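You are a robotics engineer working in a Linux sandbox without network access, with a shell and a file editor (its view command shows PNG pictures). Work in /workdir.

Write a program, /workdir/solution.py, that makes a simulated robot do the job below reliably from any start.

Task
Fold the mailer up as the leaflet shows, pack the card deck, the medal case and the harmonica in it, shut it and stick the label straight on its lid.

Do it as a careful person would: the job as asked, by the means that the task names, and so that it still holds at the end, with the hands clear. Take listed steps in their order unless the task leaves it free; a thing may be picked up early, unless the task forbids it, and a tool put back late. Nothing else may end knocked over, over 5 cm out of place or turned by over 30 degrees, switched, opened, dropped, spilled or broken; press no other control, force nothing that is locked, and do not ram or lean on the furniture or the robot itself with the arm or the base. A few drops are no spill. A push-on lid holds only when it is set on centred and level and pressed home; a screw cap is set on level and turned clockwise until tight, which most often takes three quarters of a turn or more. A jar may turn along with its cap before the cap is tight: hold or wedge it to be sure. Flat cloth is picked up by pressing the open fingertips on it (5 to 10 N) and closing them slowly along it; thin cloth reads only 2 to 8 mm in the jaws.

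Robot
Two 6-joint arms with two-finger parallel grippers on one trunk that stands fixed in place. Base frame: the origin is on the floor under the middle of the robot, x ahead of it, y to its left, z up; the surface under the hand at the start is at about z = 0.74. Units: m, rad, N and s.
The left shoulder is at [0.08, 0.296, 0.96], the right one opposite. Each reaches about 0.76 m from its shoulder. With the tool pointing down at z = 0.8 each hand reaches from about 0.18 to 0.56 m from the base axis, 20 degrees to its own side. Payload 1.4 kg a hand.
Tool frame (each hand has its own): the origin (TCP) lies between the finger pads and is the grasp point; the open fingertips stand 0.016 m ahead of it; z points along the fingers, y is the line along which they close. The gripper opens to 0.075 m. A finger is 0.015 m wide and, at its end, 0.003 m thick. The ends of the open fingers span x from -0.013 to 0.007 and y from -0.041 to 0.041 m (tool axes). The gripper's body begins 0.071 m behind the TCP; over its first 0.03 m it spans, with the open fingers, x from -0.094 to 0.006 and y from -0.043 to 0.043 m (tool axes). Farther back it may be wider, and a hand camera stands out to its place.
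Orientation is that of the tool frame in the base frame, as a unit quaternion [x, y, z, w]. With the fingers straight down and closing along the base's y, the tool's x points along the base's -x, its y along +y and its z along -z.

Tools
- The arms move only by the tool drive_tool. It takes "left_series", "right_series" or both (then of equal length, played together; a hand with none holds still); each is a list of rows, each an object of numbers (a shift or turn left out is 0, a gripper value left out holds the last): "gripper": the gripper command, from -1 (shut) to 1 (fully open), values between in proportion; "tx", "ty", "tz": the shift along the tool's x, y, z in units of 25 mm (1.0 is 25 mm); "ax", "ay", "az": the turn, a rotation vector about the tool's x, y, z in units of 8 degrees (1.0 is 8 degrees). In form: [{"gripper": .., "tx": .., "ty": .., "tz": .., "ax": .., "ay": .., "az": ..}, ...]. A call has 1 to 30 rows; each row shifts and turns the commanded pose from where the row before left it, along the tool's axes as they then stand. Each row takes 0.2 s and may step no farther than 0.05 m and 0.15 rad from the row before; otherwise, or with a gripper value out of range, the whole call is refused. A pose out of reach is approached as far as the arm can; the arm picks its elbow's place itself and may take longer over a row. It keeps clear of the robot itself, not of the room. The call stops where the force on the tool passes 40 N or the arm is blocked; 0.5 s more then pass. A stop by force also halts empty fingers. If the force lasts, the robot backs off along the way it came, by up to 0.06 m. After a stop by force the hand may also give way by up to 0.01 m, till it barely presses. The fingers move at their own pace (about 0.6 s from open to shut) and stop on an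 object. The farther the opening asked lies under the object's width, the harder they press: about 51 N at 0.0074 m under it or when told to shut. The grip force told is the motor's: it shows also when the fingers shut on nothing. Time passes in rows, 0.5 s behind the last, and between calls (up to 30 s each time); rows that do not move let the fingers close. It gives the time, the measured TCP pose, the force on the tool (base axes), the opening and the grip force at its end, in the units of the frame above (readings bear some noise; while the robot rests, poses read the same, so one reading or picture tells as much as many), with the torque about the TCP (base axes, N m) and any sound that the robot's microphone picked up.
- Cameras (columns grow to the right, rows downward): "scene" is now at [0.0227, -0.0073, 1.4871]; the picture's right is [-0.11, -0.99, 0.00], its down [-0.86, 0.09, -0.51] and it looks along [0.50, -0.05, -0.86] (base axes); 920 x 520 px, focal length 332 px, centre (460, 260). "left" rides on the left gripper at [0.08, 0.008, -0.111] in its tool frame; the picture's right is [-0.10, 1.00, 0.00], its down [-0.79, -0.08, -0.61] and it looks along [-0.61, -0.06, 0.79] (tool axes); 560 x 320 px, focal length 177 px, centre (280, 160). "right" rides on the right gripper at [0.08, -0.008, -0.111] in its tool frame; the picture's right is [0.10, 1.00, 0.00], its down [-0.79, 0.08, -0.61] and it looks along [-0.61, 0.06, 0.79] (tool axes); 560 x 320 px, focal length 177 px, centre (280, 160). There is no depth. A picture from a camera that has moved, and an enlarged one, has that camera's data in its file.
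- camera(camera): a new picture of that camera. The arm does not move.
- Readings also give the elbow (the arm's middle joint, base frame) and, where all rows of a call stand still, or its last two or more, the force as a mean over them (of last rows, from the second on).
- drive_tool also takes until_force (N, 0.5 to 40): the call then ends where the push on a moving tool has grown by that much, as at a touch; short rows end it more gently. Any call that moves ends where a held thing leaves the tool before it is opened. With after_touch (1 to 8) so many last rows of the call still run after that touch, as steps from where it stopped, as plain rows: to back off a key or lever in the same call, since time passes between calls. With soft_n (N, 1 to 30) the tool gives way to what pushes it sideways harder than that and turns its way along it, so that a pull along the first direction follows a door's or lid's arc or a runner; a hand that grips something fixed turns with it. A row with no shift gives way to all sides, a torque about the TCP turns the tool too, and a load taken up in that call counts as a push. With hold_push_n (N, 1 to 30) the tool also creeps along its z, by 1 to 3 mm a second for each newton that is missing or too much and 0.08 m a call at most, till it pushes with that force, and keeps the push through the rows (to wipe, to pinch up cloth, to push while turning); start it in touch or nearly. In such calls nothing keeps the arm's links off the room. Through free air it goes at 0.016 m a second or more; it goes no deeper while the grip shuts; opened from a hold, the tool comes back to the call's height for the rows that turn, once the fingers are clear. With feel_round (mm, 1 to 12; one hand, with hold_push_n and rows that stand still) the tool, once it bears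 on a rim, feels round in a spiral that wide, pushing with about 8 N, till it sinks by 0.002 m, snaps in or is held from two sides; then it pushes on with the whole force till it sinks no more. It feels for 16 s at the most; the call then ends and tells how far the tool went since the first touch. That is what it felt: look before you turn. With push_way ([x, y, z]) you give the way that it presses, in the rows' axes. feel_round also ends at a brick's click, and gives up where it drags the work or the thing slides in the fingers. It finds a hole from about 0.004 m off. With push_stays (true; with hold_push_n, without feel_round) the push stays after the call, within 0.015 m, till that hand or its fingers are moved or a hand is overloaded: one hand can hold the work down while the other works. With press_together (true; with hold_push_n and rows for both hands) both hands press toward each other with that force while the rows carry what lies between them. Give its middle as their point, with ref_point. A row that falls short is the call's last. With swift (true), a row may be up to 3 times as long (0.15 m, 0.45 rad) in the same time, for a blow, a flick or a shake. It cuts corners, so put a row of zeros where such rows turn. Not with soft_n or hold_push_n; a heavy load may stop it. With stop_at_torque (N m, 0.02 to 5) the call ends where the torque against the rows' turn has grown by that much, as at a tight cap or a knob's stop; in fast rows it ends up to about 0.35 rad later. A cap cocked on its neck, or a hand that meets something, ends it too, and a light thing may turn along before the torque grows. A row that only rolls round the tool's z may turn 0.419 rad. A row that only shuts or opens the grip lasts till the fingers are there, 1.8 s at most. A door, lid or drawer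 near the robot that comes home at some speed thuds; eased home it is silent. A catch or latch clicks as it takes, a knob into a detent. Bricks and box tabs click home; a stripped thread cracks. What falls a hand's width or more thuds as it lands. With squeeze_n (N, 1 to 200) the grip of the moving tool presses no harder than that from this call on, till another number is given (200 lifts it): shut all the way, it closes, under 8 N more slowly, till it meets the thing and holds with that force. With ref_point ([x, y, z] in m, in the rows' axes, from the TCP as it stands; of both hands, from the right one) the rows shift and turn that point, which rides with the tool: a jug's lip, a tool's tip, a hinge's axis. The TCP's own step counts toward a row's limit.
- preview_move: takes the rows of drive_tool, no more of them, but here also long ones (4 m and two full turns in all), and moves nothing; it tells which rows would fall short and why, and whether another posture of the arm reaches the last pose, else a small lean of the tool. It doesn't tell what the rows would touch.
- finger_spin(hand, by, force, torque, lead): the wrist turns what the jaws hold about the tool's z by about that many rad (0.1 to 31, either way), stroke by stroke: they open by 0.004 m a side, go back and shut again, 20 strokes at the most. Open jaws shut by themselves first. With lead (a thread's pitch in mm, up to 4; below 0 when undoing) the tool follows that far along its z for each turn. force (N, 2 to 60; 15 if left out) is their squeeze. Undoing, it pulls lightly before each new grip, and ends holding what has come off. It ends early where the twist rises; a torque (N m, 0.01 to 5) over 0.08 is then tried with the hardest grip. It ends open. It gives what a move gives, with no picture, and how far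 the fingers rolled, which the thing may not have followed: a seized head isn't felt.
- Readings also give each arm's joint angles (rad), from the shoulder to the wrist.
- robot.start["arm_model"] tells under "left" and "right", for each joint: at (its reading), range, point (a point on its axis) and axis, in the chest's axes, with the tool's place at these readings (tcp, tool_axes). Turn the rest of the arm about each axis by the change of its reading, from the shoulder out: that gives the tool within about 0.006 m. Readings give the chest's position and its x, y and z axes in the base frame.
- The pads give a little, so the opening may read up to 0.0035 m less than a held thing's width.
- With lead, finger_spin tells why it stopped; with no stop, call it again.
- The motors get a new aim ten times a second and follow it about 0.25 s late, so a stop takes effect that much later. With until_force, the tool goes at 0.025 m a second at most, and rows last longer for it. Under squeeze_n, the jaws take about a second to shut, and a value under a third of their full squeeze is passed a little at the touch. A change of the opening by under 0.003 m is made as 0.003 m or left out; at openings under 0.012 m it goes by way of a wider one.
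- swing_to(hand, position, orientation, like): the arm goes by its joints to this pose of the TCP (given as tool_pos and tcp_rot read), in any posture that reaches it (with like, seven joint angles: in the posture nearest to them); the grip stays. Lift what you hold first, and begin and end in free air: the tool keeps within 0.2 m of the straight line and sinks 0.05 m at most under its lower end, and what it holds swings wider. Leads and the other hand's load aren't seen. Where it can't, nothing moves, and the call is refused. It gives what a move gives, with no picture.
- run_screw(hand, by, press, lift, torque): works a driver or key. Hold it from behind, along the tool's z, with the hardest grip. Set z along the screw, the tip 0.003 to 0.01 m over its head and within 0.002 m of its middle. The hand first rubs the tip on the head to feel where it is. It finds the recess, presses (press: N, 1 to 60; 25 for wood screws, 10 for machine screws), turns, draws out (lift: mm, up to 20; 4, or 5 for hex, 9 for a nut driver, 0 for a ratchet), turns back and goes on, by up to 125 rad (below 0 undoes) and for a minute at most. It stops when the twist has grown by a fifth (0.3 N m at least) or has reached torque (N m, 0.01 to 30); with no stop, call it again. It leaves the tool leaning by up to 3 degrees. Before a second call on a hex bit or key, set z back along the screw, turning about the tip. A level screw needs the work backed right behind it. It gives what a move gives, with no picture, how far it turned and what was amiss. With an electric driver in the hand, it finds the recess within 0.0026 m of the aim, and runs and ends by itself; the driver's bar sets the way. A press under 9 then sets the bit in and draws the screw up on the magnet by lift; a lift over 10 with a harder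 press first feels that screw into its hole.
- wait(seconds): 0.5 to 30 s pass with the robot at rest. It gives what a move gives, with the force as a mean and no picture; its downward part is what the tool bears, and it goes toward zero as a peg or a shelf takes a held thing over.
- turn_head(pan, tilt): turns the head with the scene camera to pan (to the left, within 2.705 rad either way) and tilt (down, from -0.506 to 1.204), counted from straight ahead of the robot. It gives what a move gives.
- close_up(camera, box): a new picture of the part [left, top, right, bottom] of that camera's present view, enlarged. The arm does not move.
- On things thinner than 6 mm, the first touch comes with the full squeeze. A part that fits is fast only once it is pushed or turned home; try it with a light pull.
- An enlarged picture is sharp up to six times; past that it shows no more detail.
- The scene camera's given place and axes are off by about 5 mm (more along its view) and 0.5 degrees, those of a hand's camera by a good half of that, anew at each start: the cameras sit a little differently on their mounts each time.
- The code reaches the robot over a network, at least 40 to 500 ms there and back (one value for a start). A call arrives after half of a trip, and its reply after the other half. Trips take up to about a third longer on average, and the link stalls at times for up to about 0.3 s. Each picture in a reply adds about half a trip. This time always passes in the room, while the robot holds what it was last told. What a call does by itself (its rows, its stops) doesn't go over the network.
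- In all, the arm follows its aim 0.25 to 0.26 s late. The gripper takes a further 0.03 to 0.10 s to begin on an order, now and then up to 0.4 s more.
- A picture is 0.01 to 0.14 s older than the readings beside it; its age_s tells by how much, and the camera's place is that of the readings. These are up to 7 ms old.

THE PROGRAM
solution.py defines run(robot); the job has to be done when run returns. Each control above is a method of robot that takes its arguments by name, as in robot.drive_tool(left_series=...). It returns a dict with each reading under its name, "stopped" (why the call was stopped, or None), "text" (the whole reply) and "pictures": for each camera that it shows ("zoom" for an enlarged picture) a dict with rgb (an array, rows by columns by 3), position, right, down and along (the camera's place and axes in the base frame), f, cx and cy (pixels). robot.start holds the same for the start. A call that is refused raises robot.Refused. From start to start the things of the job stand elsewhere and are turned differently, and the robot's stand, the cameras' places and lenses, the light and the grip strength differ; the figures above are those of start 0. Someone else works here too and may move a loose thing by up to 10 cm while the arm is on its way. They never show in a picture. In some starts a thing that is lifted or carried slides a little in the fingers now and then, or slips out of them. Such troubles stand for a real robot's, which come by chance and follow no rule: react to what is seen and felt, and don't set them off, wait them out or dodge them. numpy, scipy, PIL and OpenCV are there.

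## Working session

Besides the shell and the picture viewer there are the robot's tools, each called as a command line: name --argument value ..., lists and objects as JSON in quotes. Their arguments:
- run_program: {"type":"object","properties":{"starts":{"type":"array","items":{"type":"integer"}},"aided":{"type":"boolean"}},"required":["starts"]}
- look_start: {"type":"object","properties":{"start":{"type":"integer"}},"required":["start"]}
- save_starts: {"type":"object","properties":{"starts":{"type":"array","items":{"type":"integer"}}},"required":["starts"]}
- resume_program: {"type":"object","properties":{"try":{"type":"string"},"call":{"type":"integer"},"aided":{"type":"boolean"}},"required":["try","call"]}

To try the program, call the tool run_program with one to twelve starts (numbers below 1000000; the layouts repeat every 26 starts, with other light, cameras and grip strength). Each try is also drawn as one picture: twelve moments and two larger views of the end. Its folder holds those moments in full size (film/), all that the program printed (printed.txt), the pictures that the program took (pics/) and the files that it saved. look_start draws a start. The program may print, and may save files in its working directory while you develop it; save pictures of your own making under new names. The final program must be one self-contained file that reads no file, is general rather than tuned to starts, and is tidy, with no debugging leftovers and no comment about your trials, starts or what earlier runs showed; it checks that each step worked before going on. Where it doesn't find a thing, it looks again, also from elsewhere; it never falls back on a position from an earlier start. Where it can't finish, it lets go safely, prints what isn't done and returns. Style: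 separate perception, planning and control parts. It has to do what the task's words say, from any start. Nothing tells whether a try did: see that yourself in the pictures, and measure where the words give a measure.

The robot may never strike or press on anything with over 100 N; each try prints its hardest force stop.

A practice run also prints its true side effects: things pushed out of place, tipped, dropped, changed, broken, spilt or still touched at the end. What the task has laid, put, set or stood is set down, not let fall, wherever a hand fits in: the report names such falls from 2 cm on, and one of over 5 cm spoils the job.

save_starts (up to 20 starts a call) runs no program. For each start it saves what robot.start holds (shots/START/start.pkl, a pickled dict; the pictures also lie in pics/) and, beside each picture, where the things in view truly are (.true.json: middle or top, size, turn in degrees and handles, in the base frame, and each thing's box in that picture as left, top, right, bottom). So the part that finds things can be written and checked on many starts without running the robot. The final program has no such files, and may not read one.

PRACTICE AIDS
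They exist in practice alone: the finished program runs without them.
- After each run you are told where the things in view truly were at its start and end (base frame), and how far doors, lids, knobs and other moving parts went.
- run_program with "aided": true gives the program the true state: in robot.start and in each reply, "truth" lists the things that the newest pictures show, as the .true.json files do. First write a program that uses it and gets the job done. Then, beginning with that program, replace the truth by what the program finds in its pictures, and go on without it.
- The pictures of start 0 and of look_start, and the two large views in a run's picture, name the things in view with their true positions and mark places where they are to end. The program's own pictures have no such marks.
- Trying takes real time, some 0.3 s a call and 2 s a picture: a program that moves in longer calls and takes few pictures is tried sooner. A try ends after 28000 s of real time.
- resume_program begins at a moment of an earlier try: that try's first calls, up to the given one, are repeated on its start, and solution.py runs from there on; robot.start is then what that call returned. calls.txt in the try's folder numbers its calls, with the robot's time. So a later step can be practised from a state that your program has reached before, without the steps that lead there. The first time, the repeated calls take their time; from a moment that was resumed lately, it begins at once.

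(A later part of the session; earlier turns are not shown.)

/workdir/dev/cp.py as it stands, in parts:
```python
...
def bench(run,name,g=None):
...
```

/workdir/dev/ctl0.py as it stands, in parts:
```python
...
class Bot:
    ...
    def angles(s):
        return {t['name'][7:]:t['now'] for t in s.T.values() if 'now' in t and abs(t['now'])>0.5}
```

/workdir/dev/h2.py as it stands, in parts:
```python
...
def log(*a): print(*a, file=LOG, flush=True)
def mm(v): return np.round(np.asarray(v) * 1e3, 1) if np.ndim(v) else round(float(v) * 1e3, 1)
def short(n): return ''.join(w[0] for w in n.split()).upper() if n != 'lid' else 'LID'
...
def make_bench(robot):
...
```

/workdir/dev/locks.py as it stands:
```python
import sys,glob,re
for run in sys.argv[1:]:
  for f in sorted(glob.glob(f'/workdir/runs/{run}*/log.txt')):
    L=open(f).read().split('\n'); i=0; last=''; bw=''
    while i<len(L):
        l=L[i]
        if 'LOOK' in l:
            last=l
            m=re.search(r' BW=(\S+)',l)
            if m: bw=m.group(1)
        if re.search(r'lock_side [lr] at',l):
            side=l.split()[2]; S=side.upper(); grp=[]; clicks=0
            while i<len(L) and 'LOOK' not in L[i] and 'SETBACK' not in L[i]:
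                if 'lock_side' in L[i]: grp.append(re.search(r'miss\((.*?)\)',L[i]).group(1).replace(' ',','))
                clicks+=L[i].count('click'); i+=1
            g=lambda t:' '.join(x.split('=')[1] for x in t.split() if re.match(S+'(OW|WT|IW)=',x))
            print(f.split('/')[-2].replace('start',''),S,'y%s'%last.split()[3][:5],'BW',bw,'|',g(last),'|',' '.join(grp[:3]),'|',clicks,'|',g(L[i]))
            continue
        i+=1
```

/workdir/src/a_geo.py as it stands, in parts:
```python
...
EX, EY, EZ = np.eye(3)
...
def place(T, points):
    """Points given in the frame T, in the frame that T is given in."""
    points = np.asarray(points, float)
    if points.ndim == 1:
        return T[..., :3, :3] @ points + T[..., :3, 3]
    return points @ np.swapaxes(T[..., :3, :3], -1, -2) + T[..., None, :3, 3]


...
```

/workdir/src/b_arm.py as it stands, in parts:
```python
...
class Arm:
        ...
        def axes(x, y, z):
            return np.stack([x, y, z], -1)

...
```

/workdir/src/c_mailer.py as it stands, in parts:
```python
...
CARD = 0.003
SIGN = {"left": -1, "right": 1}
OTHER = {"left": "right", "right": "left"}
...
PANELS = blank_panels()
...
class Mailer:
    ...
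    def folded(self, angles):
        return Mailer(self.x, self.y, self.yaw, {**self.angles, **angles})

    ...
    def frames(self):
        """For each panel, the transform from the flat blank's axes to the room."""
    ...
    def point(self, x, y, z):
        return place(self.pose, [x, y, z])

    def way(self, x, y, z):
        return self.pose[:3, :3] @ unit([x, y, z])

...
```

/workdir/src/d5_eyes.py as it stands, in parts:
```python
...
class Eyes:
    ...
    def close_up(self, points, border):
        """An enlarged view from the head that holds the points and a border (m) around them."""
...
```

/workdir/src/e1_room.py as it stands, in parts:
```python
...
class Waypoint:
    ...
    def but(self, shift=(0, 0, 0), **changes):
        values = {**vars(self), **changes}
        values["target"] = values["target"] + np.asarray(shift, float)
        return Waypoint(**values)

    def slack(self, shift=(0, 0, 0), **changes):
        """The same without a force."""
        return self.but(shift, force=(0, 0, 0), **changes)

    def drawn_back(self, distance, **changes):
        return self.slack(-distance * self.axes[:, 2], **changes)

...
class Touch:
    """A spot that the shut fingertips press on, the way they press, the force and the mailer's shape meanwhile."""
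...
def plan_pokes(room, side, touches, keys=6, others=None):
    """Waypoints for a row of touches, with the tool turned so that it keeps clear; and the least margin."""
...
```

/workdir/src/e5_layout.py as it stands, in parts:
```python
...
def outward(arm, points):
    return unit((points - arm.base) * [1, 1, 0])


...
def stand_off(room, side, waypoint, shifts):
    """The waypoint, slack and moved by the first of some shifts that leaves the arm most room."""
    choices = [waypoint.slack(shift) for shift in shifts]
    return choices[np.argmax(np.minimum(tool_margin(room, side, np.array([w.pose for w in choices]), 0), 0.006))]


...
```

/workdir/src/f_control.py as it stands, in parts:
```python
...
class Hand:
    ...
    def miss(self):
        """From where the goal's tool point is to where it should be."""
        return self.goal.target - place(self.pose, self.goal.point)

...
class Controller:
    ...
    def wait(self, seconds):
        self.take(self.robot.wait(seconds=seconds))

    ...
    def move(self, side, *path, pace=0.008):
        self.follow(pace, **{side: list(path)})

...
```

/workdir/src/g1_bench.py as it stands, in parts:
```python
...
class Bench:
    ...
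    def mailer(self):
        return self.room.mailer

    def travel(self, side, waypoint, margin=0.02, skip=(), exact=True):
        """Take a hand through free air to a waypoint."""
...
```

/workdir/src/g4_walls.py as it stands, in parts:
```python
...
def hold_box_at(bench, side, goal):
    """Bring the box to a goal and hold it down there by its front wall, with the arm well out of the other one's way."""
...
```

```bash
cd /workdir && python3 dev/locks.py 086; cat dev/h2.py; ls runs/086_start73 | head -50
```

```text
086_57 R y-0.00 BW 77(76) | 48 48 16(33) | 2,-3,-10 2,-4,-7 3,-2,-4 | 0 | 52(51) 49(38) 59(71)
086_57 R y-0.00 BW 77(76) | 52(51) 49(38) 59(71) | 3,1,-0 1,0,0 1,1,-4 | 0 | 52(52) 50(42) 62(71)
086_57 R y-0.00 BW 77(76) | 52(52) 50(42) 62(71) | 2,1,0 1,-0,0 1,1,-4 | 0 | 52(52) 52(44) 61(69)
086_57 R y-0.00 BW 83 |  | 18,-13,-41 17,-15,-39 10,-6,-4 | 2 | 91(90) 84(81) 83(98)
086_57 L y0.001 BW 87 | 51 46 11(9) | -3,-3,-5 -2,-3,-7 -3,-1,-3 | 2 | 91(90) 88(95) 90(85)
086_62 R y0.181 BW 79(81) | 47 54 17(29) | 2,1,-10 2,-1,-9 1,1,-5 | 0 | 51(51) 51(42) 57(70)
086_62 R y0.181 BW 79(81) | 51(51) 51(42) 57(70) | 1,2,-1 1,1,-1 1,3,-5 | 2 | 90(90) 86(80) 86(99)
086_62 L y0.003 BW 87 | 50 46 11(11) | -4,-2,-4 -2,-3,-5 -3,-1,-3 | 2 | 89(90) 87(95) 89(85)
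086_64 R y0.012 BW 79(80) | 49 48 19(24) | 2,-1,-4 2,-2,-2 2,-0,-5 | 0 | 52(51) 49(46) 62(66)
086_64 R y0.013 BW 79(80) | 52(51) 49(46) 62(66) | 2,1,-1 1,-0,-0 2,2,-6 | 0 | 52(51) 48(48) 64(65)
086_64 R y0.014 BW 79(80) | 52(51) 48(48) 64(65) | 1,2,0 1,1,-0 1,2,-6 | 0 | 52(51) 47(48) 64(65)
086_64 R y0.015 BW 81 |  | 2,2,-0 2,-0,-0 2,1,-4 | 2 | 89(90) 85(95) 86(85)
086_64 L y0.002 BW 87 | 49 46 12(9) | -2,-2,-5 -2,-3,-7 -2,-1,-3 | 2 | 91(90) 94(95) 94(85)
086_67 R y0.029 BW 82(81) | 49 48 19(24) | 2,-0,-4 2,-2,-2 2,0,-4 | 0 | 52(51) 49(44) 63(67)
086_67 R y0.029 BW 82(81) | 52(51) 49(44) 63(67) | 2,1,-2 1,-0,-0 1,2,-3 | 2 | 88(90) 87(87) 85(93)
086_67 L y0.003 BW 88 | 50 49 11(12) | -1,-2,-4 -0,-3,-6 -0,-1,-3 | 2 | 89(90) 86(95) 86(85)
086_70 R y-0.00 BW 82(81) | 49 48 17(21) | 2,0,-3 1,-1,-2 1,1,-4 | 2 | 90(90) 86(87) 87(93)
086_70 L y0.001 BW 88 | 49 48 13(13) | -2,-1,-4 -1,-2,-5 -1,-1,-3 | 2 | 89(90) 89(95) 87(85)
086_73 R y-0.00 BW 80(80) | 48 49 14(24) | 4,-2,-4 3,-3,-3 2,-1,-3 | 0 | 91(90) 85(71) 86(108)
086_74 R y0.013 BW 80(81) | 48 48 15(25) | 3,-2,-3 2,-3,-1 1,-0,-4 | 0 | 51(51) 46(40) 58(65)
086_74 R y0.014 BW 80(81) | 51(51) 46(40) 58(65) | 2,1,-1 2,-1,-0 1,1,-5 | 0 | 51(51) 50(40) 59(70)
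086_74 R y0.014 BW 80(81) | 51(51) 50(40) 59(70) | 2,2,-0 1,-1,-1 2,1,-5 | 0 | 51(52) 52(43) 60(70)
086_74 R y0.014 BW 81 |  | 2,1,-0 1,-0,0 1,0,-3 | 2 | 89(90) 85(95) 87(86)
086_74 L y0.003 BW 87 | 49 46 11(9) | -2,-2,-4 -1,-3,-6 -2,-1,-2 | 2 | 89(90) 87(95) 87(85)
086_75 R y-0.00 BW 79(80) | 48 49 17(23) | 3,-1,-5 2,-2,-3 2,0,-4 | 0 | 52(51) 51(46) 62(67)
086_75 R y-0.00 BW 79(80) | 52(51) 51(46) 62(67) | 2,0,-1 2,-1,0 2,1,-5 | 0 | 51(51) 54(46) 58(67)
086_75 R y-0.00 BW 79(80) | 51(51) 54(46) 58(67) | 2,2,0 1,0,0 1,2,-3 | 2 | 90(90) 85(95) 86(85)
086_75 L y0.005 BW 87 | 50 49 7(9) | -2,-3,-5 -2,-4,-7 -3,-2,-3 | 2 | 90(90) 89(95) 89(85)
086_77 R y0.120 BW 80(81) | 48 51 21(29) | 3,1,-5 2,-0,-4 2,2,-5 | 0 | 51(51) 49(46) 61(66)
086_77 R y0.122 BW 80(81) | 51(51) 49(46) 61(66) | 2,1,-1 1,-0,-0 1,2,-4 | 2 | 90(90) 85(95) 87(85)
086_77 L y0.016 BW 86 | 48 45 14(9) | -4,-3,-3 -3,-3,-4 -2,-1,-2 | 2 | 89(90) 86(95) 85(85)


# ---------------------------------------------------------------- dev harness
import pickle, base64, time, traceback
np.set_printoptions(suppress=True, linewidth=200)
LOG = open('log.txt', 'w')
def log(*a): print(*a, file=LOG, flush=True)
def mm(v): return np.round(np.asarray(v) * 1e3, 1) if np.ndim(v) else round(float(v) * 1e3, 1)
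def short(n): return ''.join(w[0] for w in n.split()).upper() if n != 'lid' else 'LID'
class Spy:
    def __init__(s, robot, n0=0):
        s._r = robot; s.start = robot.start; s.Refused = robot.Refused; s.n = n0; s.T = {}; s.fresh = {}; s.last = robot.start; s.seen = set(); s.pics = 0
        s.note(robot.start)
    def note(s, r):
        t = r.get('truth') or []
        if isinstance(t, dict): t = t.get('things', [])
        if t: s.fresh = {x['name']: x for x in t}; s.T.update(s.fresh)
        for l in r.get('text', '').split('\n'):
            if l.strip() and not l.startswith(('time', 'left_', 'right_', 'chest', 'head pan', 'left joints allow', 'stops so far', 'right joints allow', 'taken')) and 'of its own' not in l and 'pic' not in l:
                log('   TEXT', s.n, l[:200])
        if r.get('stopped'): log('   STOP', s.n, r['stopped'])
    def __getattr__(s, name):
        f = getattr(s._r, name)
        def call(**k):
            try: r = f(**k)
            except s.Refused as e: log('   REFUSED', s.n, name, str(e)[:200]); raise
            s.n += 1; s.note(r); s.pics += name in ('camera', 'close_up')
            if 'left_tool_pos' in r: s.last = r
            return r
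        return call
def freeze(o, memo):
    if isinstance(o, Spy): return ('@robot',)
    if isinstance(o, dict): return {k: freeze(v, memo) for k, v in o.items()}
    if isinstance(o, list): return [freeze(v, memo) for v in o]
    if type(o).__name__ in globals() and hasattr(o, '__dict__'):
        if id(o) in memo: return ('@ref', id(o))
        memo[id(o)] = 1
        return ('@obj', id(o), type(o).__name__, {k: freeze(v, memo) for k, v in vars(o).items() if not (isinstance(o, View) and np.size(v) > 999)})
    return o
def thaw(o, memo):
    if isinstance(o, dict): return {k: thaw(v, memo) for k, v in o.items()}
    if isinstance(o, list): return [thaw(v, memo) for v in o]
    if isinstance(o, tuple) and len(o) and isinstance(o[0], str) and o[0][0] == '@':
        if o[0] == '@robot': return memo['robot']
        if o[0] == '@obj':
            x = memo[o[1]] = object.__new__(globals()[o[2]]); vars(x).update(thaw(o[3], memo))
        return memo[o[1]]
    return o
def checkpoint(b, name):
    pickle.dump({'n': b.robot.n, 'T': b.robot.T, 'name': name, 'bench': freeze(b, {})}, open(f'cp_{name}.pkl', 'wb'))
    log('CHECKPOINT', name, b.robot.n, 'pics', b.robot.pics, 't %.0f' % b.robot.last.get('time', 0), 'cpu %.0f' % time.process_time())
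def make_bench(robot):
    global STATE
    if robot.start['time'] < 1: return Bench(Spy(robot))
    def off(x):
        b = thaw(pickle.loads(base64.b64decode(x))['bench'], {'robot': None})
        return sum(np.abs(b.hands[s].read_pose[:3, 3] - robot.start[s + '_tool_pos']).sum() for s in SIDES)
    STATE = min(STATES, key=off)
    st = pickle.loads(base64.b64decode(STATE)); spy = Spy(robot, st['n']); spy.T = st['T']
    b = thaw(st['bench'], {'robot': spy}); vars(b).setdefault('tipped', 0); vars(b).setdefault('lost', None)
    for m in (b.mailer, *(b.stations or {}).values()): m.angles.setdefault('base', 0)
    for h in b.hands.values(): vars(h).setdefault('barred', [])
    return b
def log_things(b):
    T = b.robot.T
    for n, P, per in [('mailer', b.mailer.pose, 360), ('label', b.label, 360)] + [(n, b.room.blocks[n].pose, 180) for n in ITEMS if n in b.room.blocks]:
        if n in T and P is not None: log('  THING', n, np.round(P[:2, 3], 3), '%.0f' % yaw_of(P), 'err', mm(P[:2, 3] - T[n]['centre'][:2]), '%.1f' % wrap(yaw_of(P) - T[n]['yaw'], per))
def angles_text(m, T, doubt=None, fresh=()):
    out = []
    for n in CREASES:
        t = T.get('mailer ' + n, {}).get('now') if 'mailer ' + n in fresh else None; a = m.angles[n]
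        if n in (doubt or {}) or (t is not None and abs(t - a) > 3) or (t is None and doubt is None and abs(a) > 3):
            out.append('%s=%.0f' % (short(n), a) + ('' if t is None else '(%.0f)' % t) + ('?%.0f' % doubt[n] if n in (doubt or {}) and doubt[n] > 2 else ''))
    return ' '.join(out)
_measure = Bench.measure
def measure(s, expected, hands, slid):
    fresh = set(); note = s.robot.note
    def note2(r): note(r); fresh.update(s.robot.fresh)
    s.robot.note = note2; m, wrong = _measure(s, expected, hands, slid); del s.robot.note; t = s.robot.T.get('mailer')
    log('  LOOK', s.robot.n, '%.3f %.3f %.1f' % (m.x, m.y, m.yaw), 'e%+.0f,%+.0f,%+.1f' % (*mm(np.subtract((m.x, m.y), t['centre'][:2])), wrap(m.yaw - t['yaw'])) if t else '', 'w%.2f' % wrong, angles_text(m, s.robot.T, {n: 0 for n in expected}, fresh))
    old, s.room.mailer = s.mailer, m; keep(s, 1 + len(hands)); s.room.mailer = old
    return m, wrong
Bench.measure = measure
def trace(name, show=lambda r, *a: ''):
    f = globals()[name]
    def g(*a, **k):
        b = next((x for x in a if isinstance(x, Bench)), None); n = b.robot.n if b else ''
        r = f(*a, **k); log(' ', name, n, *[x for x in a if isinstance(x, str)], show(r, *a)); return r
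    globals()[name] = g
def vec(v): return '(' + ' '.join('%.2f' % x for x in v) + ')'
trace('plan_transfer', lambda r, *a: '%s m%.0f to %s' % (r[0], r[3] * 1e3, vec(r[2][:2, 3])))
trace('plan_pokes', lambda r, *a: 'm%.0f' % (r[1] * 1e3))
trace('plan_stations', lambda r, *a: ' '.join(vec(m.numbers()[:3]) for m in r[0].values()))
trace('measure_blank', lambda r, b, m: '%.3f %.3f %.1f' % tuple(b.mailer.numbers()[:3]) + ' w%.2f' % r[1])
trace('plan_drag', lambda r, room, st: r and '%d/%d span %.2f to %s' % (len(r['left']), len(st), np.linalg.norm(r['left'][0] - r['right'][0]), vec(st[len(r['left']) - 1].numbers()[:3])))
trace('plan_hold', lambda r, *a: r[0] and 'F%.0f o%.0f m%.0f' % (-r[0].force[2], r[0].opening * 1e3, r[1] * 1e3))
trace('plan_label', lambda r, *a: '%s %s %s %s' % (*r[:3], vec(r[3].numbers()[:3])))
trace('label_on_lid', lambda r, b: (r is not None and '%s %.1f' % (mm(r[:2, 3]), yaw_of(r)), {k: v for k, v in b.robot.T.get('label', {}).items() if k in ('centre', 'yaw', 'tilt', 'foot_top_z')}))
trace('find_item', lambda r, *a: '%s %.0f s%.2f' % (vec(r[0].centre[:2]), r[0].yaw, r[1]))
for _n in ('draw_item', 'move_item', 'straighten_back_wall'): trace(_n)
_view = View.__init__
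def view_init(s, picture, *a): _view(s, picture, *a); s.rgb = picture['rgb']; SHOWN.append(s); del SHOWN[:-3]
View.__init__ = view_init; SHOWN = []; BENCHES = []
def overlay(v, b):
    im = np.ascontiguousarray((255 * (v.rgb[..., ::-1] / 255.) ** .8).astype(np.uint8)); k = 920 / im.shape[1]; im = cv2.resize(im, (920, 520), interpolation=cv2.INTER_CUBIC)
    def dots(P, c):
        for p in v.pixels(P[(P - v.eye) @ v.pose[:3, 2] > .02]): cv2.circle(im, tuple(int(x) for x in np.clip((p + .5) * k, -9, 999)), 1, c, -1)
    F = stacked_frames(b.mailer.numbers()); P = np.einsum('nij,nj->ni', F[RIM.panel][:, :3, :3], RIM.points) + F[RIM.panel][:, :3, 3]
    dots(P[nearness(F, v.eye, P - v.eye) < 1 + .004 / np.linalg.norm(P - v.eye, axis=1)], (255, 255, 0))
    for h in b.hands.values(): dots(place(h.pose, [TIP + [x, y * h.opening / 2, 0] for x in (-.005, 0, .005) for y in (-1, 1)]), (0, 0, 255))
    return im
def keep(b, count):
    if not isinstance(b.robot._r.start.get('truth'), type(None)) or 1:
        for i, v in enumerate(SHOWN[-count:]): cv2.imwrite('ov_%03d_%d.jpg' % (b.robot.n, i), overlay(v, b), [1, 85])
def snap(b, *cams):
    for c in cams: b.eyes.from_hand(c) if isinstance(c, str) and c in SIDES else b.eyes.close_up(b.mailer.point(0, 0, .05), .16) if isinstance(c, str) else b.eyes.close_up(c, .06)
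    keep(b, len(cams)); log('  SNAP', b.robot.n, angles_text(b.mailer, b.robot.T, None, b.robot.fresh))
def st(b, side, tag=''):
    h = b.hands[side]; I = inverse(b.mailer.pose); r = lambda v: '(' + ' '.join('%.0f' % x for x in v) + ')'
    log(f"   {b.robot.n:3d} {tag} {side[0]} at{r(1e3 * place(I, place(h.pose, h.goal.point)))} miss{r(1e3 * I[:3, :3] @ h.miss())} F{r(I[:3, :3] @ h.force())} w{h.opening * 1e3:.0f}")
_follow = Controller.follow; VERBOSE = [0]
def follow(s, pace=0.008, **paths):
    _follow(s, pace, **paths)
    if VERBOSE[0] and BENCHES:
        name = [f.name for f in traceback.extract_stack() if f.name not in ('follow', 'move', 'g')][-1]
        for side in paths: st(BENCHES[-1], side, name)
Controller.follow = follow
_init = Setback.__init__
def setback_init(s, *a):
    Exception.__init__(s, *a); log('  SETBACK', BENCHES[-1].robot.n if BENCHES else '', *a, '<', ' '.join(f.name for f in traceback.extract_stack()[-7:-1] if f.name not in ('g', '<lambda>', 'follow', 'move', 'play', 'go', 'run', 'carry_out')))
Setback.__init__ = setback_init
def go(robot, last=99, tries=None):
    global TRIES
    TRIES = tries or TRIES
    b = make_bench(robot); BENCHES.append(b); k0 = int(pickle.loads(base64.b64decode(STATE))['name'].split('_')[0]) if 'STATE' in globals() else 0
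    vars(b.control).setdefault('clicks', 0)
    if b.stations and 'lid' not in b.stations: b.stations['lid'] = Mailer(.425, 0, -90)
    try:
        for k, (name, step, creases) in enumerate(STEPS[:last + 1]):
            if k < k0: continue
            if k > max(2, k0): checkpoint(b, str(k))
            log('==', k, name); trouble = carry_out(b, step, creases)
            if trouble: log('GAVE UP', k, trouble); print('GAVE UP', k, trouble); b.stand_back(); return
        checkpoint(b, str(k + 1)); print('DONE', k)
    except Exception: log('FAILED', b.robot.n, ''.join(l for l in traceback.format_exc().splitlines(True) if not l.startswith('    '))[-700:]); print('CRASH', k)
calls.txt
cp_3.pkl
cp_4.pkl
cp_5.pkl
cp_5_back.pkl
cp_5_fron.pkl
cp_6.pkl
cp_6_roll.pkl
film
film.png
log.txt
ov_095_0.jpg
ov_095_1.jpg
ov_110_0.jpg
ov_110_1.jpg
ov_120_0.jpg
ov_120_1.jpg
ov_134_0.jpg
ov_134_1.jpg
ov_147_0.jpg
ov_147_1.jpg
ov_151_0.jpg
ov_161_0.jpg
ov_167_0.jpg
ov_174_0.jpg
ov_174_1.jpg
ov_181_0.jpg
ov_181_1.jpg
ov_191_0.jpg
ov_191_1.jpg
ov_199_0.jpg
ov_199_1.jpg
ov_207_0.jpg
ov_207_1.jpg
ov_216_0.jpg
ov_216_1.jpg
ov_226_0.jpg
ov_226_1.jpg
ov_236_0.jpg
ov_237_0.jpg
ov_238_0.jpg
ov_239_0.jpg
ov_242_0.jpg
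ov_248_0.jpg
ov_255_0.jpg
ov_256_0.jpg
ov_257_0.jpg
ov_258_0.jpg
ov_261_0.jpg
ov_267_0.jpg
```

```bash
cd /workdir && cat src/e1_room.py | sed -n 1,274p; dev/lg 86_start74 "== 6" "6_roll" 150 | head -40
```

```text
# ======================================================================
# Planning: room for the arms
# ======================================================================

ARM_GAP = 0.02
FINGER_COUNT = 2 * len(FINGER_SPHERES)
BULKY = np.r_[0:FINGER_COUNT:3, FINGER_COUNT:FINGER_COUNT + len(BODY_SPHERES)]


def leaning(toward, degrees):
    """Straight down, leant by so many degrees toward a level direction."""
    angle = np.radians(degrees)[..., None]
    return unit(toward) * np.sin(angle) - EZ * np.cos(angle)


def aimed(along, edge):
    """Tool axes: the fingers point along `along`, their straight edge (and the camera) faces `edge`."""
    z = unit(along)
    x = unit(edge - dot(edge, z)[..., None] * z)
    return np.stack([x, np.cross(z, x), z], -1)


def fingertip(axes, toward, opening):
    """The tool point at the end of the inner face of the finger that lies toward `toward`."""
    return TIP + EY * np.sign(axes[:, 1] @ toward) * opening / 2


class Waypoint:
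    """A tool point brought to a place, with a jaw opening and a force that the tool is to exert there."""

    def __init__(self, axes, target, point=TIP, opening=None, force=(0, 0, 0)):
        self.axes, self.target, self.point = axes, np.array(target, float), np.array(point, float)
        self.opening, self.force = opening, np.array(force, float)

    @property
    def pose(self):
        return frame(self.axes, self.target - self.axes @ self.point)

    def but(self, shift=(0, 0, 0), **changes):
        values = {**vars(self), **changes}
        values["target"] = values["target"] + np.asarray(shift, float)
        return Waypoint(**values)

    def slack(self, shift=(0, 0, 0), **changes):
        """The same without a force."""
        return self.but(shift, force=(0, 0, 0), **changes)

    def drawn_back(self, distance, **changes):
        return self.slack(-distance * self.axes[:, 2], **changes)

    def toward(self, other, share):
        turn = rotation_vector(self.axes.T @ other.axes)
        begin = place(self.pose, other.point)
        opening = other.opening
        if opening is not None and self.opening is not None and self.opening > 0:
            opening = self.opening + (opening - self.opening) * share
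        return Waypoint(self.axes @ rotation(turn * share), begin + (other.target - begin) * share, other.point,
                        opening, self.force + (other.force - self.force) * share)


def from_body(centres):
    """Distances of an arm's spheres from the robot's body, less the berth that it wants; the camera's is wider."""
    distances = np.minimum(PLATFORM.distance(centres), TRUNK.distance(centres)) - ARM_GAP
    distances[..., FINGER_COUNT] -= 0.03
    return distances


class Room:
    """What the arms have to keep clear of."""

    def __init__(self, hands):
        self.hands = hands
        self.mailer = None
        self.table = None
        self.blocks = {}

    def gaps(self, side, q, opening, mailer=None, skip=(), other=None):
        """Clearances of the fingers and of the rest of the arm, by obstacle, for stacks of joint angles."""
        centres, radii = self.hands[side].arm.spheres(q, opening)
        distances = {name: block.distance(centres) for name, block in self.blocks.items() if name not in skip}
        distances["table"] = centres[..., 2] - TABLE_Z
        if "body" not in skip:
            distances["body"] = from_body(centres)
        mailer = mailer or self.mailer
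        if mailer and "mailer" not in skip:
            distances["mailer"] = mailer.distance(centres, skip)
        if "arm" not in skip:
            partner = self.hands[OTHER[side]]
            theirs, their_radii = partner.arm.spheres(*(other or (partner.q, partner.opening)))
            squares = dot(centres, centres)[..., None] + dot(theirs, theirs) - 2 * centres @ theirs.T
            distances["arm"] = (np.sqrt(np.maximum(squares, 0)) - their_radii).min(-1) - ARM_GAP
        return {name: ((d - radii)[..., :FINGER_COUNT].min(-1), (d - radii)[..., FINGER_COUNT:].min(-1))
                for name, d in distances.items()}

    def clearance(self, side, q, opening, **options):
        return np.min([np.minimum(*pair) for pair in self.gaps(side, q, opening, **options).values()], axis=0)

    def poke_margin(self, side, q, mailer, opening=0):
        """Clearance from things, where the very ends of the fingers may touch."""
        centres, radii = self.hands[side].arm.spheres(q, opening)
        allowance = np.zeros(len(radii))
        allowance[:FINGER_COUNT] = np.tile(np.interp(FINGER_SPHERES[:, 3], [-0.05, -0.01, 0.008], [0, 0.008, 0.03]), 2)
        distances = [centres[..., 2] - TABLE_Z, mailer.distance(centres)]
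        distances += [block.distance(centres) for block in self.blocks.values()]
        return (np.min(distances, axis=0) - radii + allowance).min(-1)

    def robot_margin(self, side, q, others=None, opening=0):
        """Clearance from the robot's own body and from postures of the other arm (its present one by default)."""
        partner = self.hands[OTHER[side]]
        centres, radii = self.hands[side].arm.spheres(q, opening)
        centres, radii, nearest = centres[..., BULKY, :], radii[BULKY], from_body(centres)[..., BULKY]
        for posture in partner.postures() if others is None else others:
            theirs, their_radii = (values[BULKY] for values in partner.arm.spheres(*posture))
            squares = dot(centres, centres)[..., None] + dot(theirs, theirs) - 2 * centres @ theirs.T
            nearest = np.minimum(nearest, (np.sqrt(np.maximum(squares, 0)) - their_radii).min(-1) - ARM_GAP)
        return np.minimum((nearest - radii).min(-1), self.hands[side].from_barred(q))

    def route(self, side, begin, end, opening, margin=0.02, skip=()):
        """Joint angles from begin to end between which straight lines keep clear, or None."""
        arm = self.hands[side].arm
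        at_ends = self.clearance(side, np.array([begin, end]), opening, skip=skip)
        tips = place(arm.tool(np.array([begin, end])), TIP)

        def is_free(a, b):
            q = np.linspace(a, b, int(np.abs(b - a).max() / 0.04) + 2)
            away = np.linalg.norm(place(arm.tool(q), TIP)[:, None] - tips, axis=-1)
            needed = np.minimum(margin, (at_ends - 0.002 + 0.2 * away).min(-1))
            return bool(np.all(self.clearance(side, q, opening, skip=skip) >= needed))

        def escapes(q):
            T = arm.tool(q)
            for shift in (0.06 * EZ, -0.06 * T[:3, 2], 0.12 * EZ, -0.12 * T[:3, 2], 0.06 * EZ - 0.06 * T[:3, 2]):
                angles, slack = arm.solve(frame(T[:3, :3], T[:3, 3] + shift))
                if slack > 0:
                    yield angles

        if is_free(begin, end):
            return [begin, end]
        trees = [[[q]] + [[q, via] for via in escapes(q) if is_free(q, via)] for q in (begin, end)]
        for first in trees[0]:
            for last in trees[1]:
                if is_free(first[-1], last[-1]):
                    return first + last[::-1]
        random = np.random.default_rng(0)
        for attempt in range(300):
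            grown, facing = trees[attempt % 2], trees[1 - attempt % 2]
            via = grown[random.integers(len(grown))][-1] if attempt % 3 else (begin + end) / 2
            via = via + random.normal(0, 0.25, 6) * [1, 1, 1, 1, 1, 2] + [0, -0.1, 0, 0, 0, 0]
            if arm.solve(arm.tool(via))[1] < 0.05 or np.any(via < arm.limits[:, 0]) or np.any(via > arm.limits[:, 1]):
                continue
            branch, partner = (min(tree, key=lambda b: np.abs(b[-1] - via).sum()) for tree in (grown, facing))
            if is_free(branch[-1], via):
                grown.append(branch + [via])
                if is_free(via, partner[-1]):
                    joined = grown[-1] + partner[::-1]
                    return joined[::-1] if attempt % 2 else joined
        return None


TIP_CORNERS = TIP + np.array([(x, y, 0) for x in (-0.005, 0.005) for y in (-0.003, 0.003)])
POKE_AXES = np.array([aimed(leaning(turned(EZ, way) @ EX, lean), turned(EZ, way + roll) @ EX)
                      for lean in (8, 20, 32, 44, 56, 68) for way in range(0, 360, 45 if lean < 10 else 20)
                      for roll in range(0, 360, 30)])


class Touch:
    """A spot that the shut fingertips press on, the way they press, the force and the mailer's shape meanwhile."""

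    def __init__(self, spot, way, force, mailer):
        self.spot, self.way, self.force, self.mailer = spot, unit(way), np.array(force, float), mailer

    def tool_points(self, axes):
        """The part of the tips that meets the spot first."""
        weights = np.exp((self.way @ axes) @ TIP_CORNERS.T / 0.0007)
        return weights @ TIP_CORNERS / weights.sum(-1, keepdims=True)

    def waypoint(self, axes):
        return Waypoint(axes, self.spot, self.tool_points(axes), 0, self.force)


def rate_pokes(room, side, touch, axes, others):
    """Joint angles and margins (m) for the tool axes that may serve for a touch."""
    arm = room.hands[side].arm
    axes = axes[axes[:, :, 2] @ touch.way > -0.15]
    q, slack = arm.reach(frame(axes, touch.spot - (axes @ touch.tool_points(axes)[..., None])[..., 0]))
    keep = slack > 0.08
    axes, q, slack = axes[keep], q[keep], slack[keep]
    give = touch.force @ arm.jacobian(q, TIP)[:, :3] / JOINT_STIFFNESS
    aims = q + give
    margin = np.minimum(np.minimum(slack, arm.solve(arm.tool(aims))[1]) * 0.08, (0.3 - np.abs(give).max(1)) * 0.2)
    for stage in range(3):
        keep = np.argsort(-margin)[:np.clip(np.sum(margin > 0.002), 40, None)]
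        axes, q, aims, margin = axes[keep], q[keep], aims[keep], margin[keep]
        if stage == 0:
            margin = np.minimum(margin, room.poke_margin(side, q, touch.mailer))
        elif stage == 1:
            for angles in (q, aims):
                margin = np.minimum(margin, room.robot_margin(side, angles, others))
    return axes, q, margin


def plan_pokes(room, side, touches, keys=6, others=None):
    """Waypoints for a row of touches, with the tool turned so that it keeps clear; and the least margin."""
    chosen = np.unique(np.linspace(0, len(touches) - 1, keys).round().astype(int))
    layers, costs, links = [], None, []
    for k in chosen:
        axes, q, margin = rate_pokes(room, side, touches[k], POKE_AXES, others)
        if len(q) == 0:
            return None, -np.inf
        own = np.exp(-margin / 0.007) + 0.01 * np.abs(q[:, 5]) + 0.03 * axes[:, 2, 2]
        if layers:
            total = costs[:, None] + 0.3 * np.sum((layers[-1][1][:, None] - q) ** 2, axis=-1)
            links.append(total.argmin(0))
            own = own + total.min(0)
        costs = own
        layers.append((axes, q, margin))
    picks = [costs.argmin()]
    for link in links[::-1]:
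        picks.insert(0, link[picks[0]])
    key_q = np.array([layer[1][i] for layer, i in zip(layers, picks)])
    q = np.stack([np.interp(np.arange(len(touches)), chosen, column) for column in key_q.T], -1)
    axes = room.hands[side].arm.true_tool(q)[:, :3, :3]
    return [t.waypoint(a) for t, a in zip(touches, axes)], min(layer[2][i] for layer, i in zip(layers, picks))


HOLD_AXES = np.array([aimed(leaning(turned(EZ, way) @ EX, lean), turned(EZ, way + roll) @ EX)
                      for lean in (10, 20, 30, 40) for way in range(0, 360, 20) for roll in range(0, 360, 30)])


def some(things, count):
    return [things[k] for k in np.linspace(0, len(things) - 1, count).round().astype(int)]


def postures_on(hand, path, count=5):
    """Commanded joint angles and openings here and there along a path."""
    path = some(path, count)
    return [(q, w.opening or 0) for q, w in zip(sum(hand.motor_aims(path)), path)]


def plan_hold(room, side, spots, shapes, others, force, opening):
    """How to press the card down at one of some spots, clear of its shapes and of the other arm's postures.

    Open jaws press with both tips, which keeps the card from swivelling. Gives the waypoint and its margin."""
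    arm, choices = room.hands[side].arm, HOLD_AXES[np.abs(HOLD_AXES[:, 2, 1]) * opening < 1e-6]
    axes, spots = np.tile(choices, (len(spots), 1, 1)), np.repeat(spots, len(choices), 0)
    q, slack = arm.reach(frame(axes, spots - axes @ TIP))
    J = arm.jacobian(q, TIP)[:, :3]
    give = -J[:, 2] / JOINT_STIFFNESS
    yielding = np.maximum(np.abs(give).max(1) / 0.2, np.linalg.norm(J @ give[..., None], axis=(1, 2)) / 0.125)
    forces = np.minimum(force, 1 / yielding)
    aims = q + give * forces[:, None]
    margin = np.minimum(np.minimum(slack, arm.solve(arm.tool(aims))[1]) * 0.08, 0.025)

    def from_things(k):
        gaps = room.gaps(side, q[k], opening, skip=["mailer", "arm"])
        return np.min([body if name == "table" else np.minimum(tips + 0.008, body) for name, (tips, body) in gaps.items()], 0)

    def from_card(k):
        gaps = [room.gaps(side, q[k], opening, shape, shape.lying() + ["arm"])["mailer"] for shape in shapes]
        return np.min([np.minimum(tips + 0.008, body) for tips, body in gaps], 0)

    def from_robot(k):
        return np.minimum(*(room.robot_margin(side, angles[k], others, opening) for angles in (q, aims)))

    live = np.flatnonzero(slack > 0.15)
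    if len(live) == 0:
        return None, -np.inf
    for clearance in (from_things, from_robot, from_card):
        margin[live] = np.minimum(margin[live], clearance(live))
        live = live[np.argsort(-margin[live] - 0.0005 * forces[live])[:max(60, len(live) // 2)]]
    best = live[np.argmax((margin + 0.0005 * forces - 0.004 * axes[:, 2, 2] - 0.001 * np.abs(q[:, 5]))[live])]
    return Waypoint(axes[best], spots[best], opening=opening, force=-forces[best] * EZ), margin[best]
== 6 fold the right side
   143 let_go r at(211 -26 29) miss(-0 0 1) F(0 0 -1) w75
   144 let_go r at(213 -51 71) miss(1 0 3) F(-0 -1 2) w75
  LOOK 147 0.415 0.002 -36.5 e+2,+3,-0.5 w0.03 FW=76(82) BW=82
   150 pinch l at(-57 -73 58) miss(2 -1 0) F(-0 0 1) w2
   151 slide_box l at(-79 39 60) miss(-0 -0 0) F(-0 -0 1) w2
   152 let_go l at(-56 -61 60) miss(1 0 0) F(0 -0 1) w30
   153 let_go l at(-60 -62 109) miss(0 -0 0) F(0 -0 0) w30
  LOOK 155 0.423 0.011 -99.7 e+2,+2,-0.7 w0.02 FW=82 BW=77
   158 pinch l at(-55 -67 59) miss(0 1 1) F(0 0 -1) w2
   159 slide_box l at(-59 -61 60) miss(0 1 1) F(-0 -0 1) w2
   160 hold_box_at l at(-57 -63 57) miss(2 2 4) F(0 0 -14) w2
  LOOK 161 0.422 0.013 -100.4 e+3,+2,-0.4 w0.03 FW=89(88)
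  plan_pokes  right m15
   164 fold_ear r at(62 37 19) miss(-0 -3 0) F(-2 1 -1) w0
   166 fold_ear r at(148 33 62) miss(-1 0 1) F(0 0 1) w0
  LOOK 168 0.423 0.013 -100.2 e+4,+2,-0.2 w0.03 BW=75(76) RBE=85(83)
  plan_pokes  right m13
   171 fold_ear r at(61 -37 14) miss(-0 5 2) F(-1 -1 -1) w0
   173 fold_ear r at(143 -41 58) miss(-0 -1 0) F(0 -1 -0) w0
  LOOK 175 0.423 0.013 -100.2 e+4,+1,-0.2 w0.03 BW=75(76) RFE=87(85)
   178 pinch r at(98 38 62) miss(1 -0 0) F(-0 0 -1) w2
   179 straighten_back_wall r at(92 18 52) miss(2 1 -0) F(0 -1 -1) w2
   181 straighten_back_wall r at(96 27 57) miss(-0 0 0) F(1 -1 2) w2
   182 let_go r at(96 27 56) miss(0 0 1) F(0 0 -1) w26
   183 let_go r at(100 0 99) miss(-2 1 0) F(0 -0 1) w26
  LOOK 185 0.423 0.013 -100.2 e+4,+1,-0.2 w0.01 BW=80(81) RBE=85(83)
  straighten_back_wall 175 right 
CHECKPOINT 6_roll 185 pics 54 t 467 cpu 46
```

```bash
cd /workdir && cat > exp/ear.py <<'EOF'
def TT(b, tag):
    b.eyes.close_up(b.mailer.point(.05, 0, .05), .12); got=b.robot.fresh
    h=b.hands['right']
    log('   PROBE',b.robot.n,tag,' '.join('%s=%.1f'%(short(n),b.robot.T['mailer '+n]['now'])+('' if 'mailer '+n in got else '?') for n in ('back wall','front wall','right back ear','lid') if 'mailer '+n in b.robot.T),'miss',mm(h.miss()))
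VAR=0
def ear_touches(mailer, ear):
    crease, start = PANELS[ear], mailer.angles[ear]
    touches = []; back=crease.parent == "back wall"
    for angle in np.r_[start - 18, np.linspace(start, 142, 19)]:
        h=np.interp(angle,[70,142],[0.017,0.008]) if VAR and back else 0.015
        spot = np.array([0.139 * crease.outward[0], (0.059+h) * (1 if back else -1), -CARD / 2])
        giving = np.interp(angle, [0, 90, 140], [0, 3, 4]) * back
        shape = mailer.folded({ear: angle, "back wall": mailer.angles["back wall"] + giving})
        T = shape.frames()[ear]
        force = 1.7 * np.clip((angle - start + 5) / 25, 0, 1) * (T[:3, 2] + EZ * np.interp(angle, [50, 90, 130], [0.3, -0.3, -0.6] if VAR else [0.3, 0, -0.2]))
        touches.append(Touch(place(T, spot), T[:3, 2], force, shape if touches else mailer))
    return touches
def run(robot):
    b = bench = make_bench(robot); BENCHES.append(b); side='right'; ear='right back ear'
    try:
        TT(b,'begin')
        hold_box_at(bench, OTHER[side], bench.stations[side]); TT(b,'held')
        path, _ = plan_pokes(bench.room, side, ear_touches(bench.mailer, ear))
        back, out = -path[0].axes[:, 2], bench.mailer.way(SIGN[side], 0, 0)
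        bench.travel(side, stand_off(bench.room, side, path[0], [0.03 * back + 0.01 * EZ, 0.025 * (out + EZ), 0.015 * back, 0.01 * out]))
        for a,z in ((0,6),(6,10),(10,13),(13,16),(16,20)):
            bench.control.move(side, *path[a:z], pace=0.01); TT(b,'p%d'%z)
        bench.control.wait(10); TT(b,'wait')
        easing = [w.slack() for w in path[:len(path) // 3 - 1:-2]]
        if VAR: easing=[w.but((path[-1].target[2]-w.target[2])*EZ) for w in easing]
        for a,z in ((0,2),(2,4),(4,9)):
            bench.control.move(side, *easing[a:z], pace=0.015); TT(b,'e%d'%z)
        bench.control.move(side, easing[-1].drawn_back(0.03).but(0.02 * EZ), pace=0.015); TT(b,'end')
    except Exception: log(traceback.format_exc()[-600:])
EOF
dev/mk dbg+ear 86_74:6 86_57:6 86_75:6 86_64:6
```

```text
resume runs/086_start74 call 142
resume runs/086_start57 call 170
resume runs/086_start75 call 148
resume runs/086_start64 call 183
```

resume_program --try "runs/086_start74" --call 142 --aided true

```text
start 74: the program ran to its end; ended at 424 s after 45 calls; force stops 0; side effects: keepsake box front is still touched; picture: runs/087_start74/film.png
truly, at the start (base frame, m): mailer middle [0.406, -0.004, 0.741], turned -27.0 degrees; card deck middle [0.481, 0.466, 0.748], turned 120.0 degrees; mailer inside top [0.407, 0.0, 0.743], turned -27.0 degrees; medal case middle [0.37, 0.392, 0.748], turned 160.0 degrees; harmonica middle [0.602, -0.256, 0.748], turned 151.0 degrees; label middle [0.383, -0.391, 0.815], turned -79.0 degrees; mailer left back ear middle [0.34, 0.135, 0.741], turned to 0.0 degrees (shut 90.0, open 0.0); mailer left outer wall middle [0.285, 0.057, 0.741], turned to -0.0 degrees (shut 90.0, open 0.0); mailer left wall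 top middle [0.249, 0.075, 0.741], turned to 0.0 degrees (shut 90.0, open 0.0); mailer left inner wall middle [0.214, 0.092, 0.741], turned to 0.0 degrees (shut 90.0, open 0.0); mailer left lid wing middle [0.389, 0.216, 0.741], turned to 0.0 degrees (shut 90.0, open 0.0); mailer back wall middle [0.449, 0.081, 0.741], turned to -0.0 degrees (shut 90.0, open 0.0); mailer front wall middle [0.363, -0.089, 0.741], turned to 0.0 degrees (shut 90.0, open 0.0); mailer left front ear middle [0.255, -0.034, 0.741], turned to -0.0 degrees (shut 90.0, open 0.0); mailer lid middle [0.491, 0.165, 0.741], turned to -0.0 degrees (shut 90.0, open 0.0); mailer right front ear middle [0.472, -0.143, 0.741], turned to -0.0 degrees (shut 90.0, open 0.0)
truly, at the end (base frame, m): mailer middle [0.419, 0.013, 0.742], turned -100.0 degrees; card deck middle [0.481, 0.466, 0.748], turned 120.0 degrees; mailer inside top [0.423, 0.012, 0.743], turned -100.0 degrees; medal case middle [0.37, 0.392, 0.748], turned 160.0 degrees; harmonica middle [0.602, -0.256, 0.748], turned 151.0 degrees; label middle [0.383, -0.391, 0.815], turned -79.0 degrees; mailer front wall middle [0.359, 0.023, 0.778], turned to 87.7 degrees (shut 90.0, open 0.0); mailer left front ear middle [0.38, 0.143, 0.777], turned to -1.0 degrees (shut 90.0, open 0.0); mailer right back ear middle [0.444, -0.091, 0.782], turned to 83.1 degrees (shut 90.0, open 0.0); mailer right wall top middle [0.388, -0.159, 0.742], turned to -0.2 degrees (shut 90.0, open 0.0); mailer right outer wall middle [0.395, -0.12, 0.742], turned to 0.1 degrees (shut 90.0, open 0.0); mailer right lid wing middle [0.49, -0.116, 0.867], turned to -0.0 degrees (shut 90.0, open 0.0); mailer right inner wall middle [0.382, -0.198, 0.742], turned to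 0.2 degrees (shut 90.0, open 0.0); mailer right front ear middle [0.338, -0.096, 0.777], turned to -1.0 degrees (shut 90.0, open 0.0); mailer left outer wall middle [0.442, 0.146, 0.742], turned to 0.0 degrees (shut 90.0, open 0.0); mailer back wall middle [0.486, 0.001, 0.777], turned to 75.2 degrees (shut 90.0, open 0.0)
truly, parts that move: mailer left back ear turns from 90 (shut) to 0 (open) degrees: 0 at the start, -13.1 to 0 on the way, -0.9 at the end; mailer left outer wall turns from 90 (shut) to 0 (open) degrees: -0 at the start, -0 to 0.3 on the way, 0 at the end; mailer left wall top turns from 90 (shut) to 0 (open) degrees: 0 at the start, 0 to 0 on the way, 0 at the end; mailer left inner wall turns from 90 (shut) to 0 (open) degrees: 0 at the start, 0 to 0 on the way, -0 at the end; mailer left lid wing turns from 90 (shut) to 0 (open) degrees: 0 at the start, 0 to 5.4 on the way, 1.3 at the end; mailer back wall turns from 90 (shut) to 0 (open) degrees: -0 at the start, -0 to 142.3 on the way, 75.2 at the end; mailer front wall turns from 90 (shut) to 0 (open) degrees: 0 at the start, 0 to 137.3 on the way, 87.7 at the end; mailer left front ear turns from 90 (shut) to 0 (open) degrees: -0 at the start, -4.9 to -0 on the way, -1 at the end
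```

```bash
cd /workdir && grep -E "PROBE|LOOK|SETB|Error" runs/087_start74/log.txt
```

```text
   PROBE 143 begin BW=142.3? FW=81.5? RBE=-0.9 LID=0.7 miss [-0.2  0.1  1.8]
  LOOK 148 0.416 0.001 -36.3 e+3,+2,-0.3 w0.03 FW=76(82) BW=82 TF=-4(-1)
  LOOK 158 0.422 0.013 -99.6 e+3,+2,-0.6 w0.02 FW=83 BW=76
  LOOK 164 0.422 0.014 -100.2 e+3,+1,-0.2 w0.04 FW=89(88)
   PROBE 165 held BW=76.7 FW=87.8 RBE=-0.9? LID=0.0 miss [ 0.  -0.6 -0.4]
   PROBE 169 p6 BW=76.7 FW=87.8 RBE=30.5 LID=0.0? miss [ 1.  -1.5 -1.2]
   PROBE 171 p10 BW=76.9 FW=87.8 RBE=61.6 LID=0.0? miss [ 0.6 -2.2 -2.1]
   PROBE 173 p13 BW=76.9 FW=87.8 RBE=84.2 LID=0.0? miss [ 0.2 -2.1 -1.7]
   PROBE 175 p16 BW=76.8 FW=87.8 RBE=108.3 LID=0.0? miss [-1.3 -2.7 -1.4]
   PROBE 177 p20 BW=75.2 FW=87.8 RBE=139.6 LID=0.0 miss [-2.5 -0.3 -0.8]
   PROBE 179 wait BW=75.2 FW=87.8 RBE=139.9 LID=0.0 miss [-2.8 -0.4 -1. ]
   PROBE 181 e2 BW=75.2 FW=87.7 RBE=119.5 LID=0.0? miss [ 2.4 -0.4  1.5]
   PROBE 183 e4 BW=75.2 FW=87.7 RBE=90.7 LID=0.0? miss [0.3 0.6 1. ]
   PROBE 185 e9 BW=75.2 FW=87.7 RBE=83.1 LID=0.0? miss [ 0.6  0.4 -0.1]
   PROBE 187 end BW=75.2 FW=87.7 RBE=83.1 LID=0.0? miss [1.3 1.3 0.9]
```

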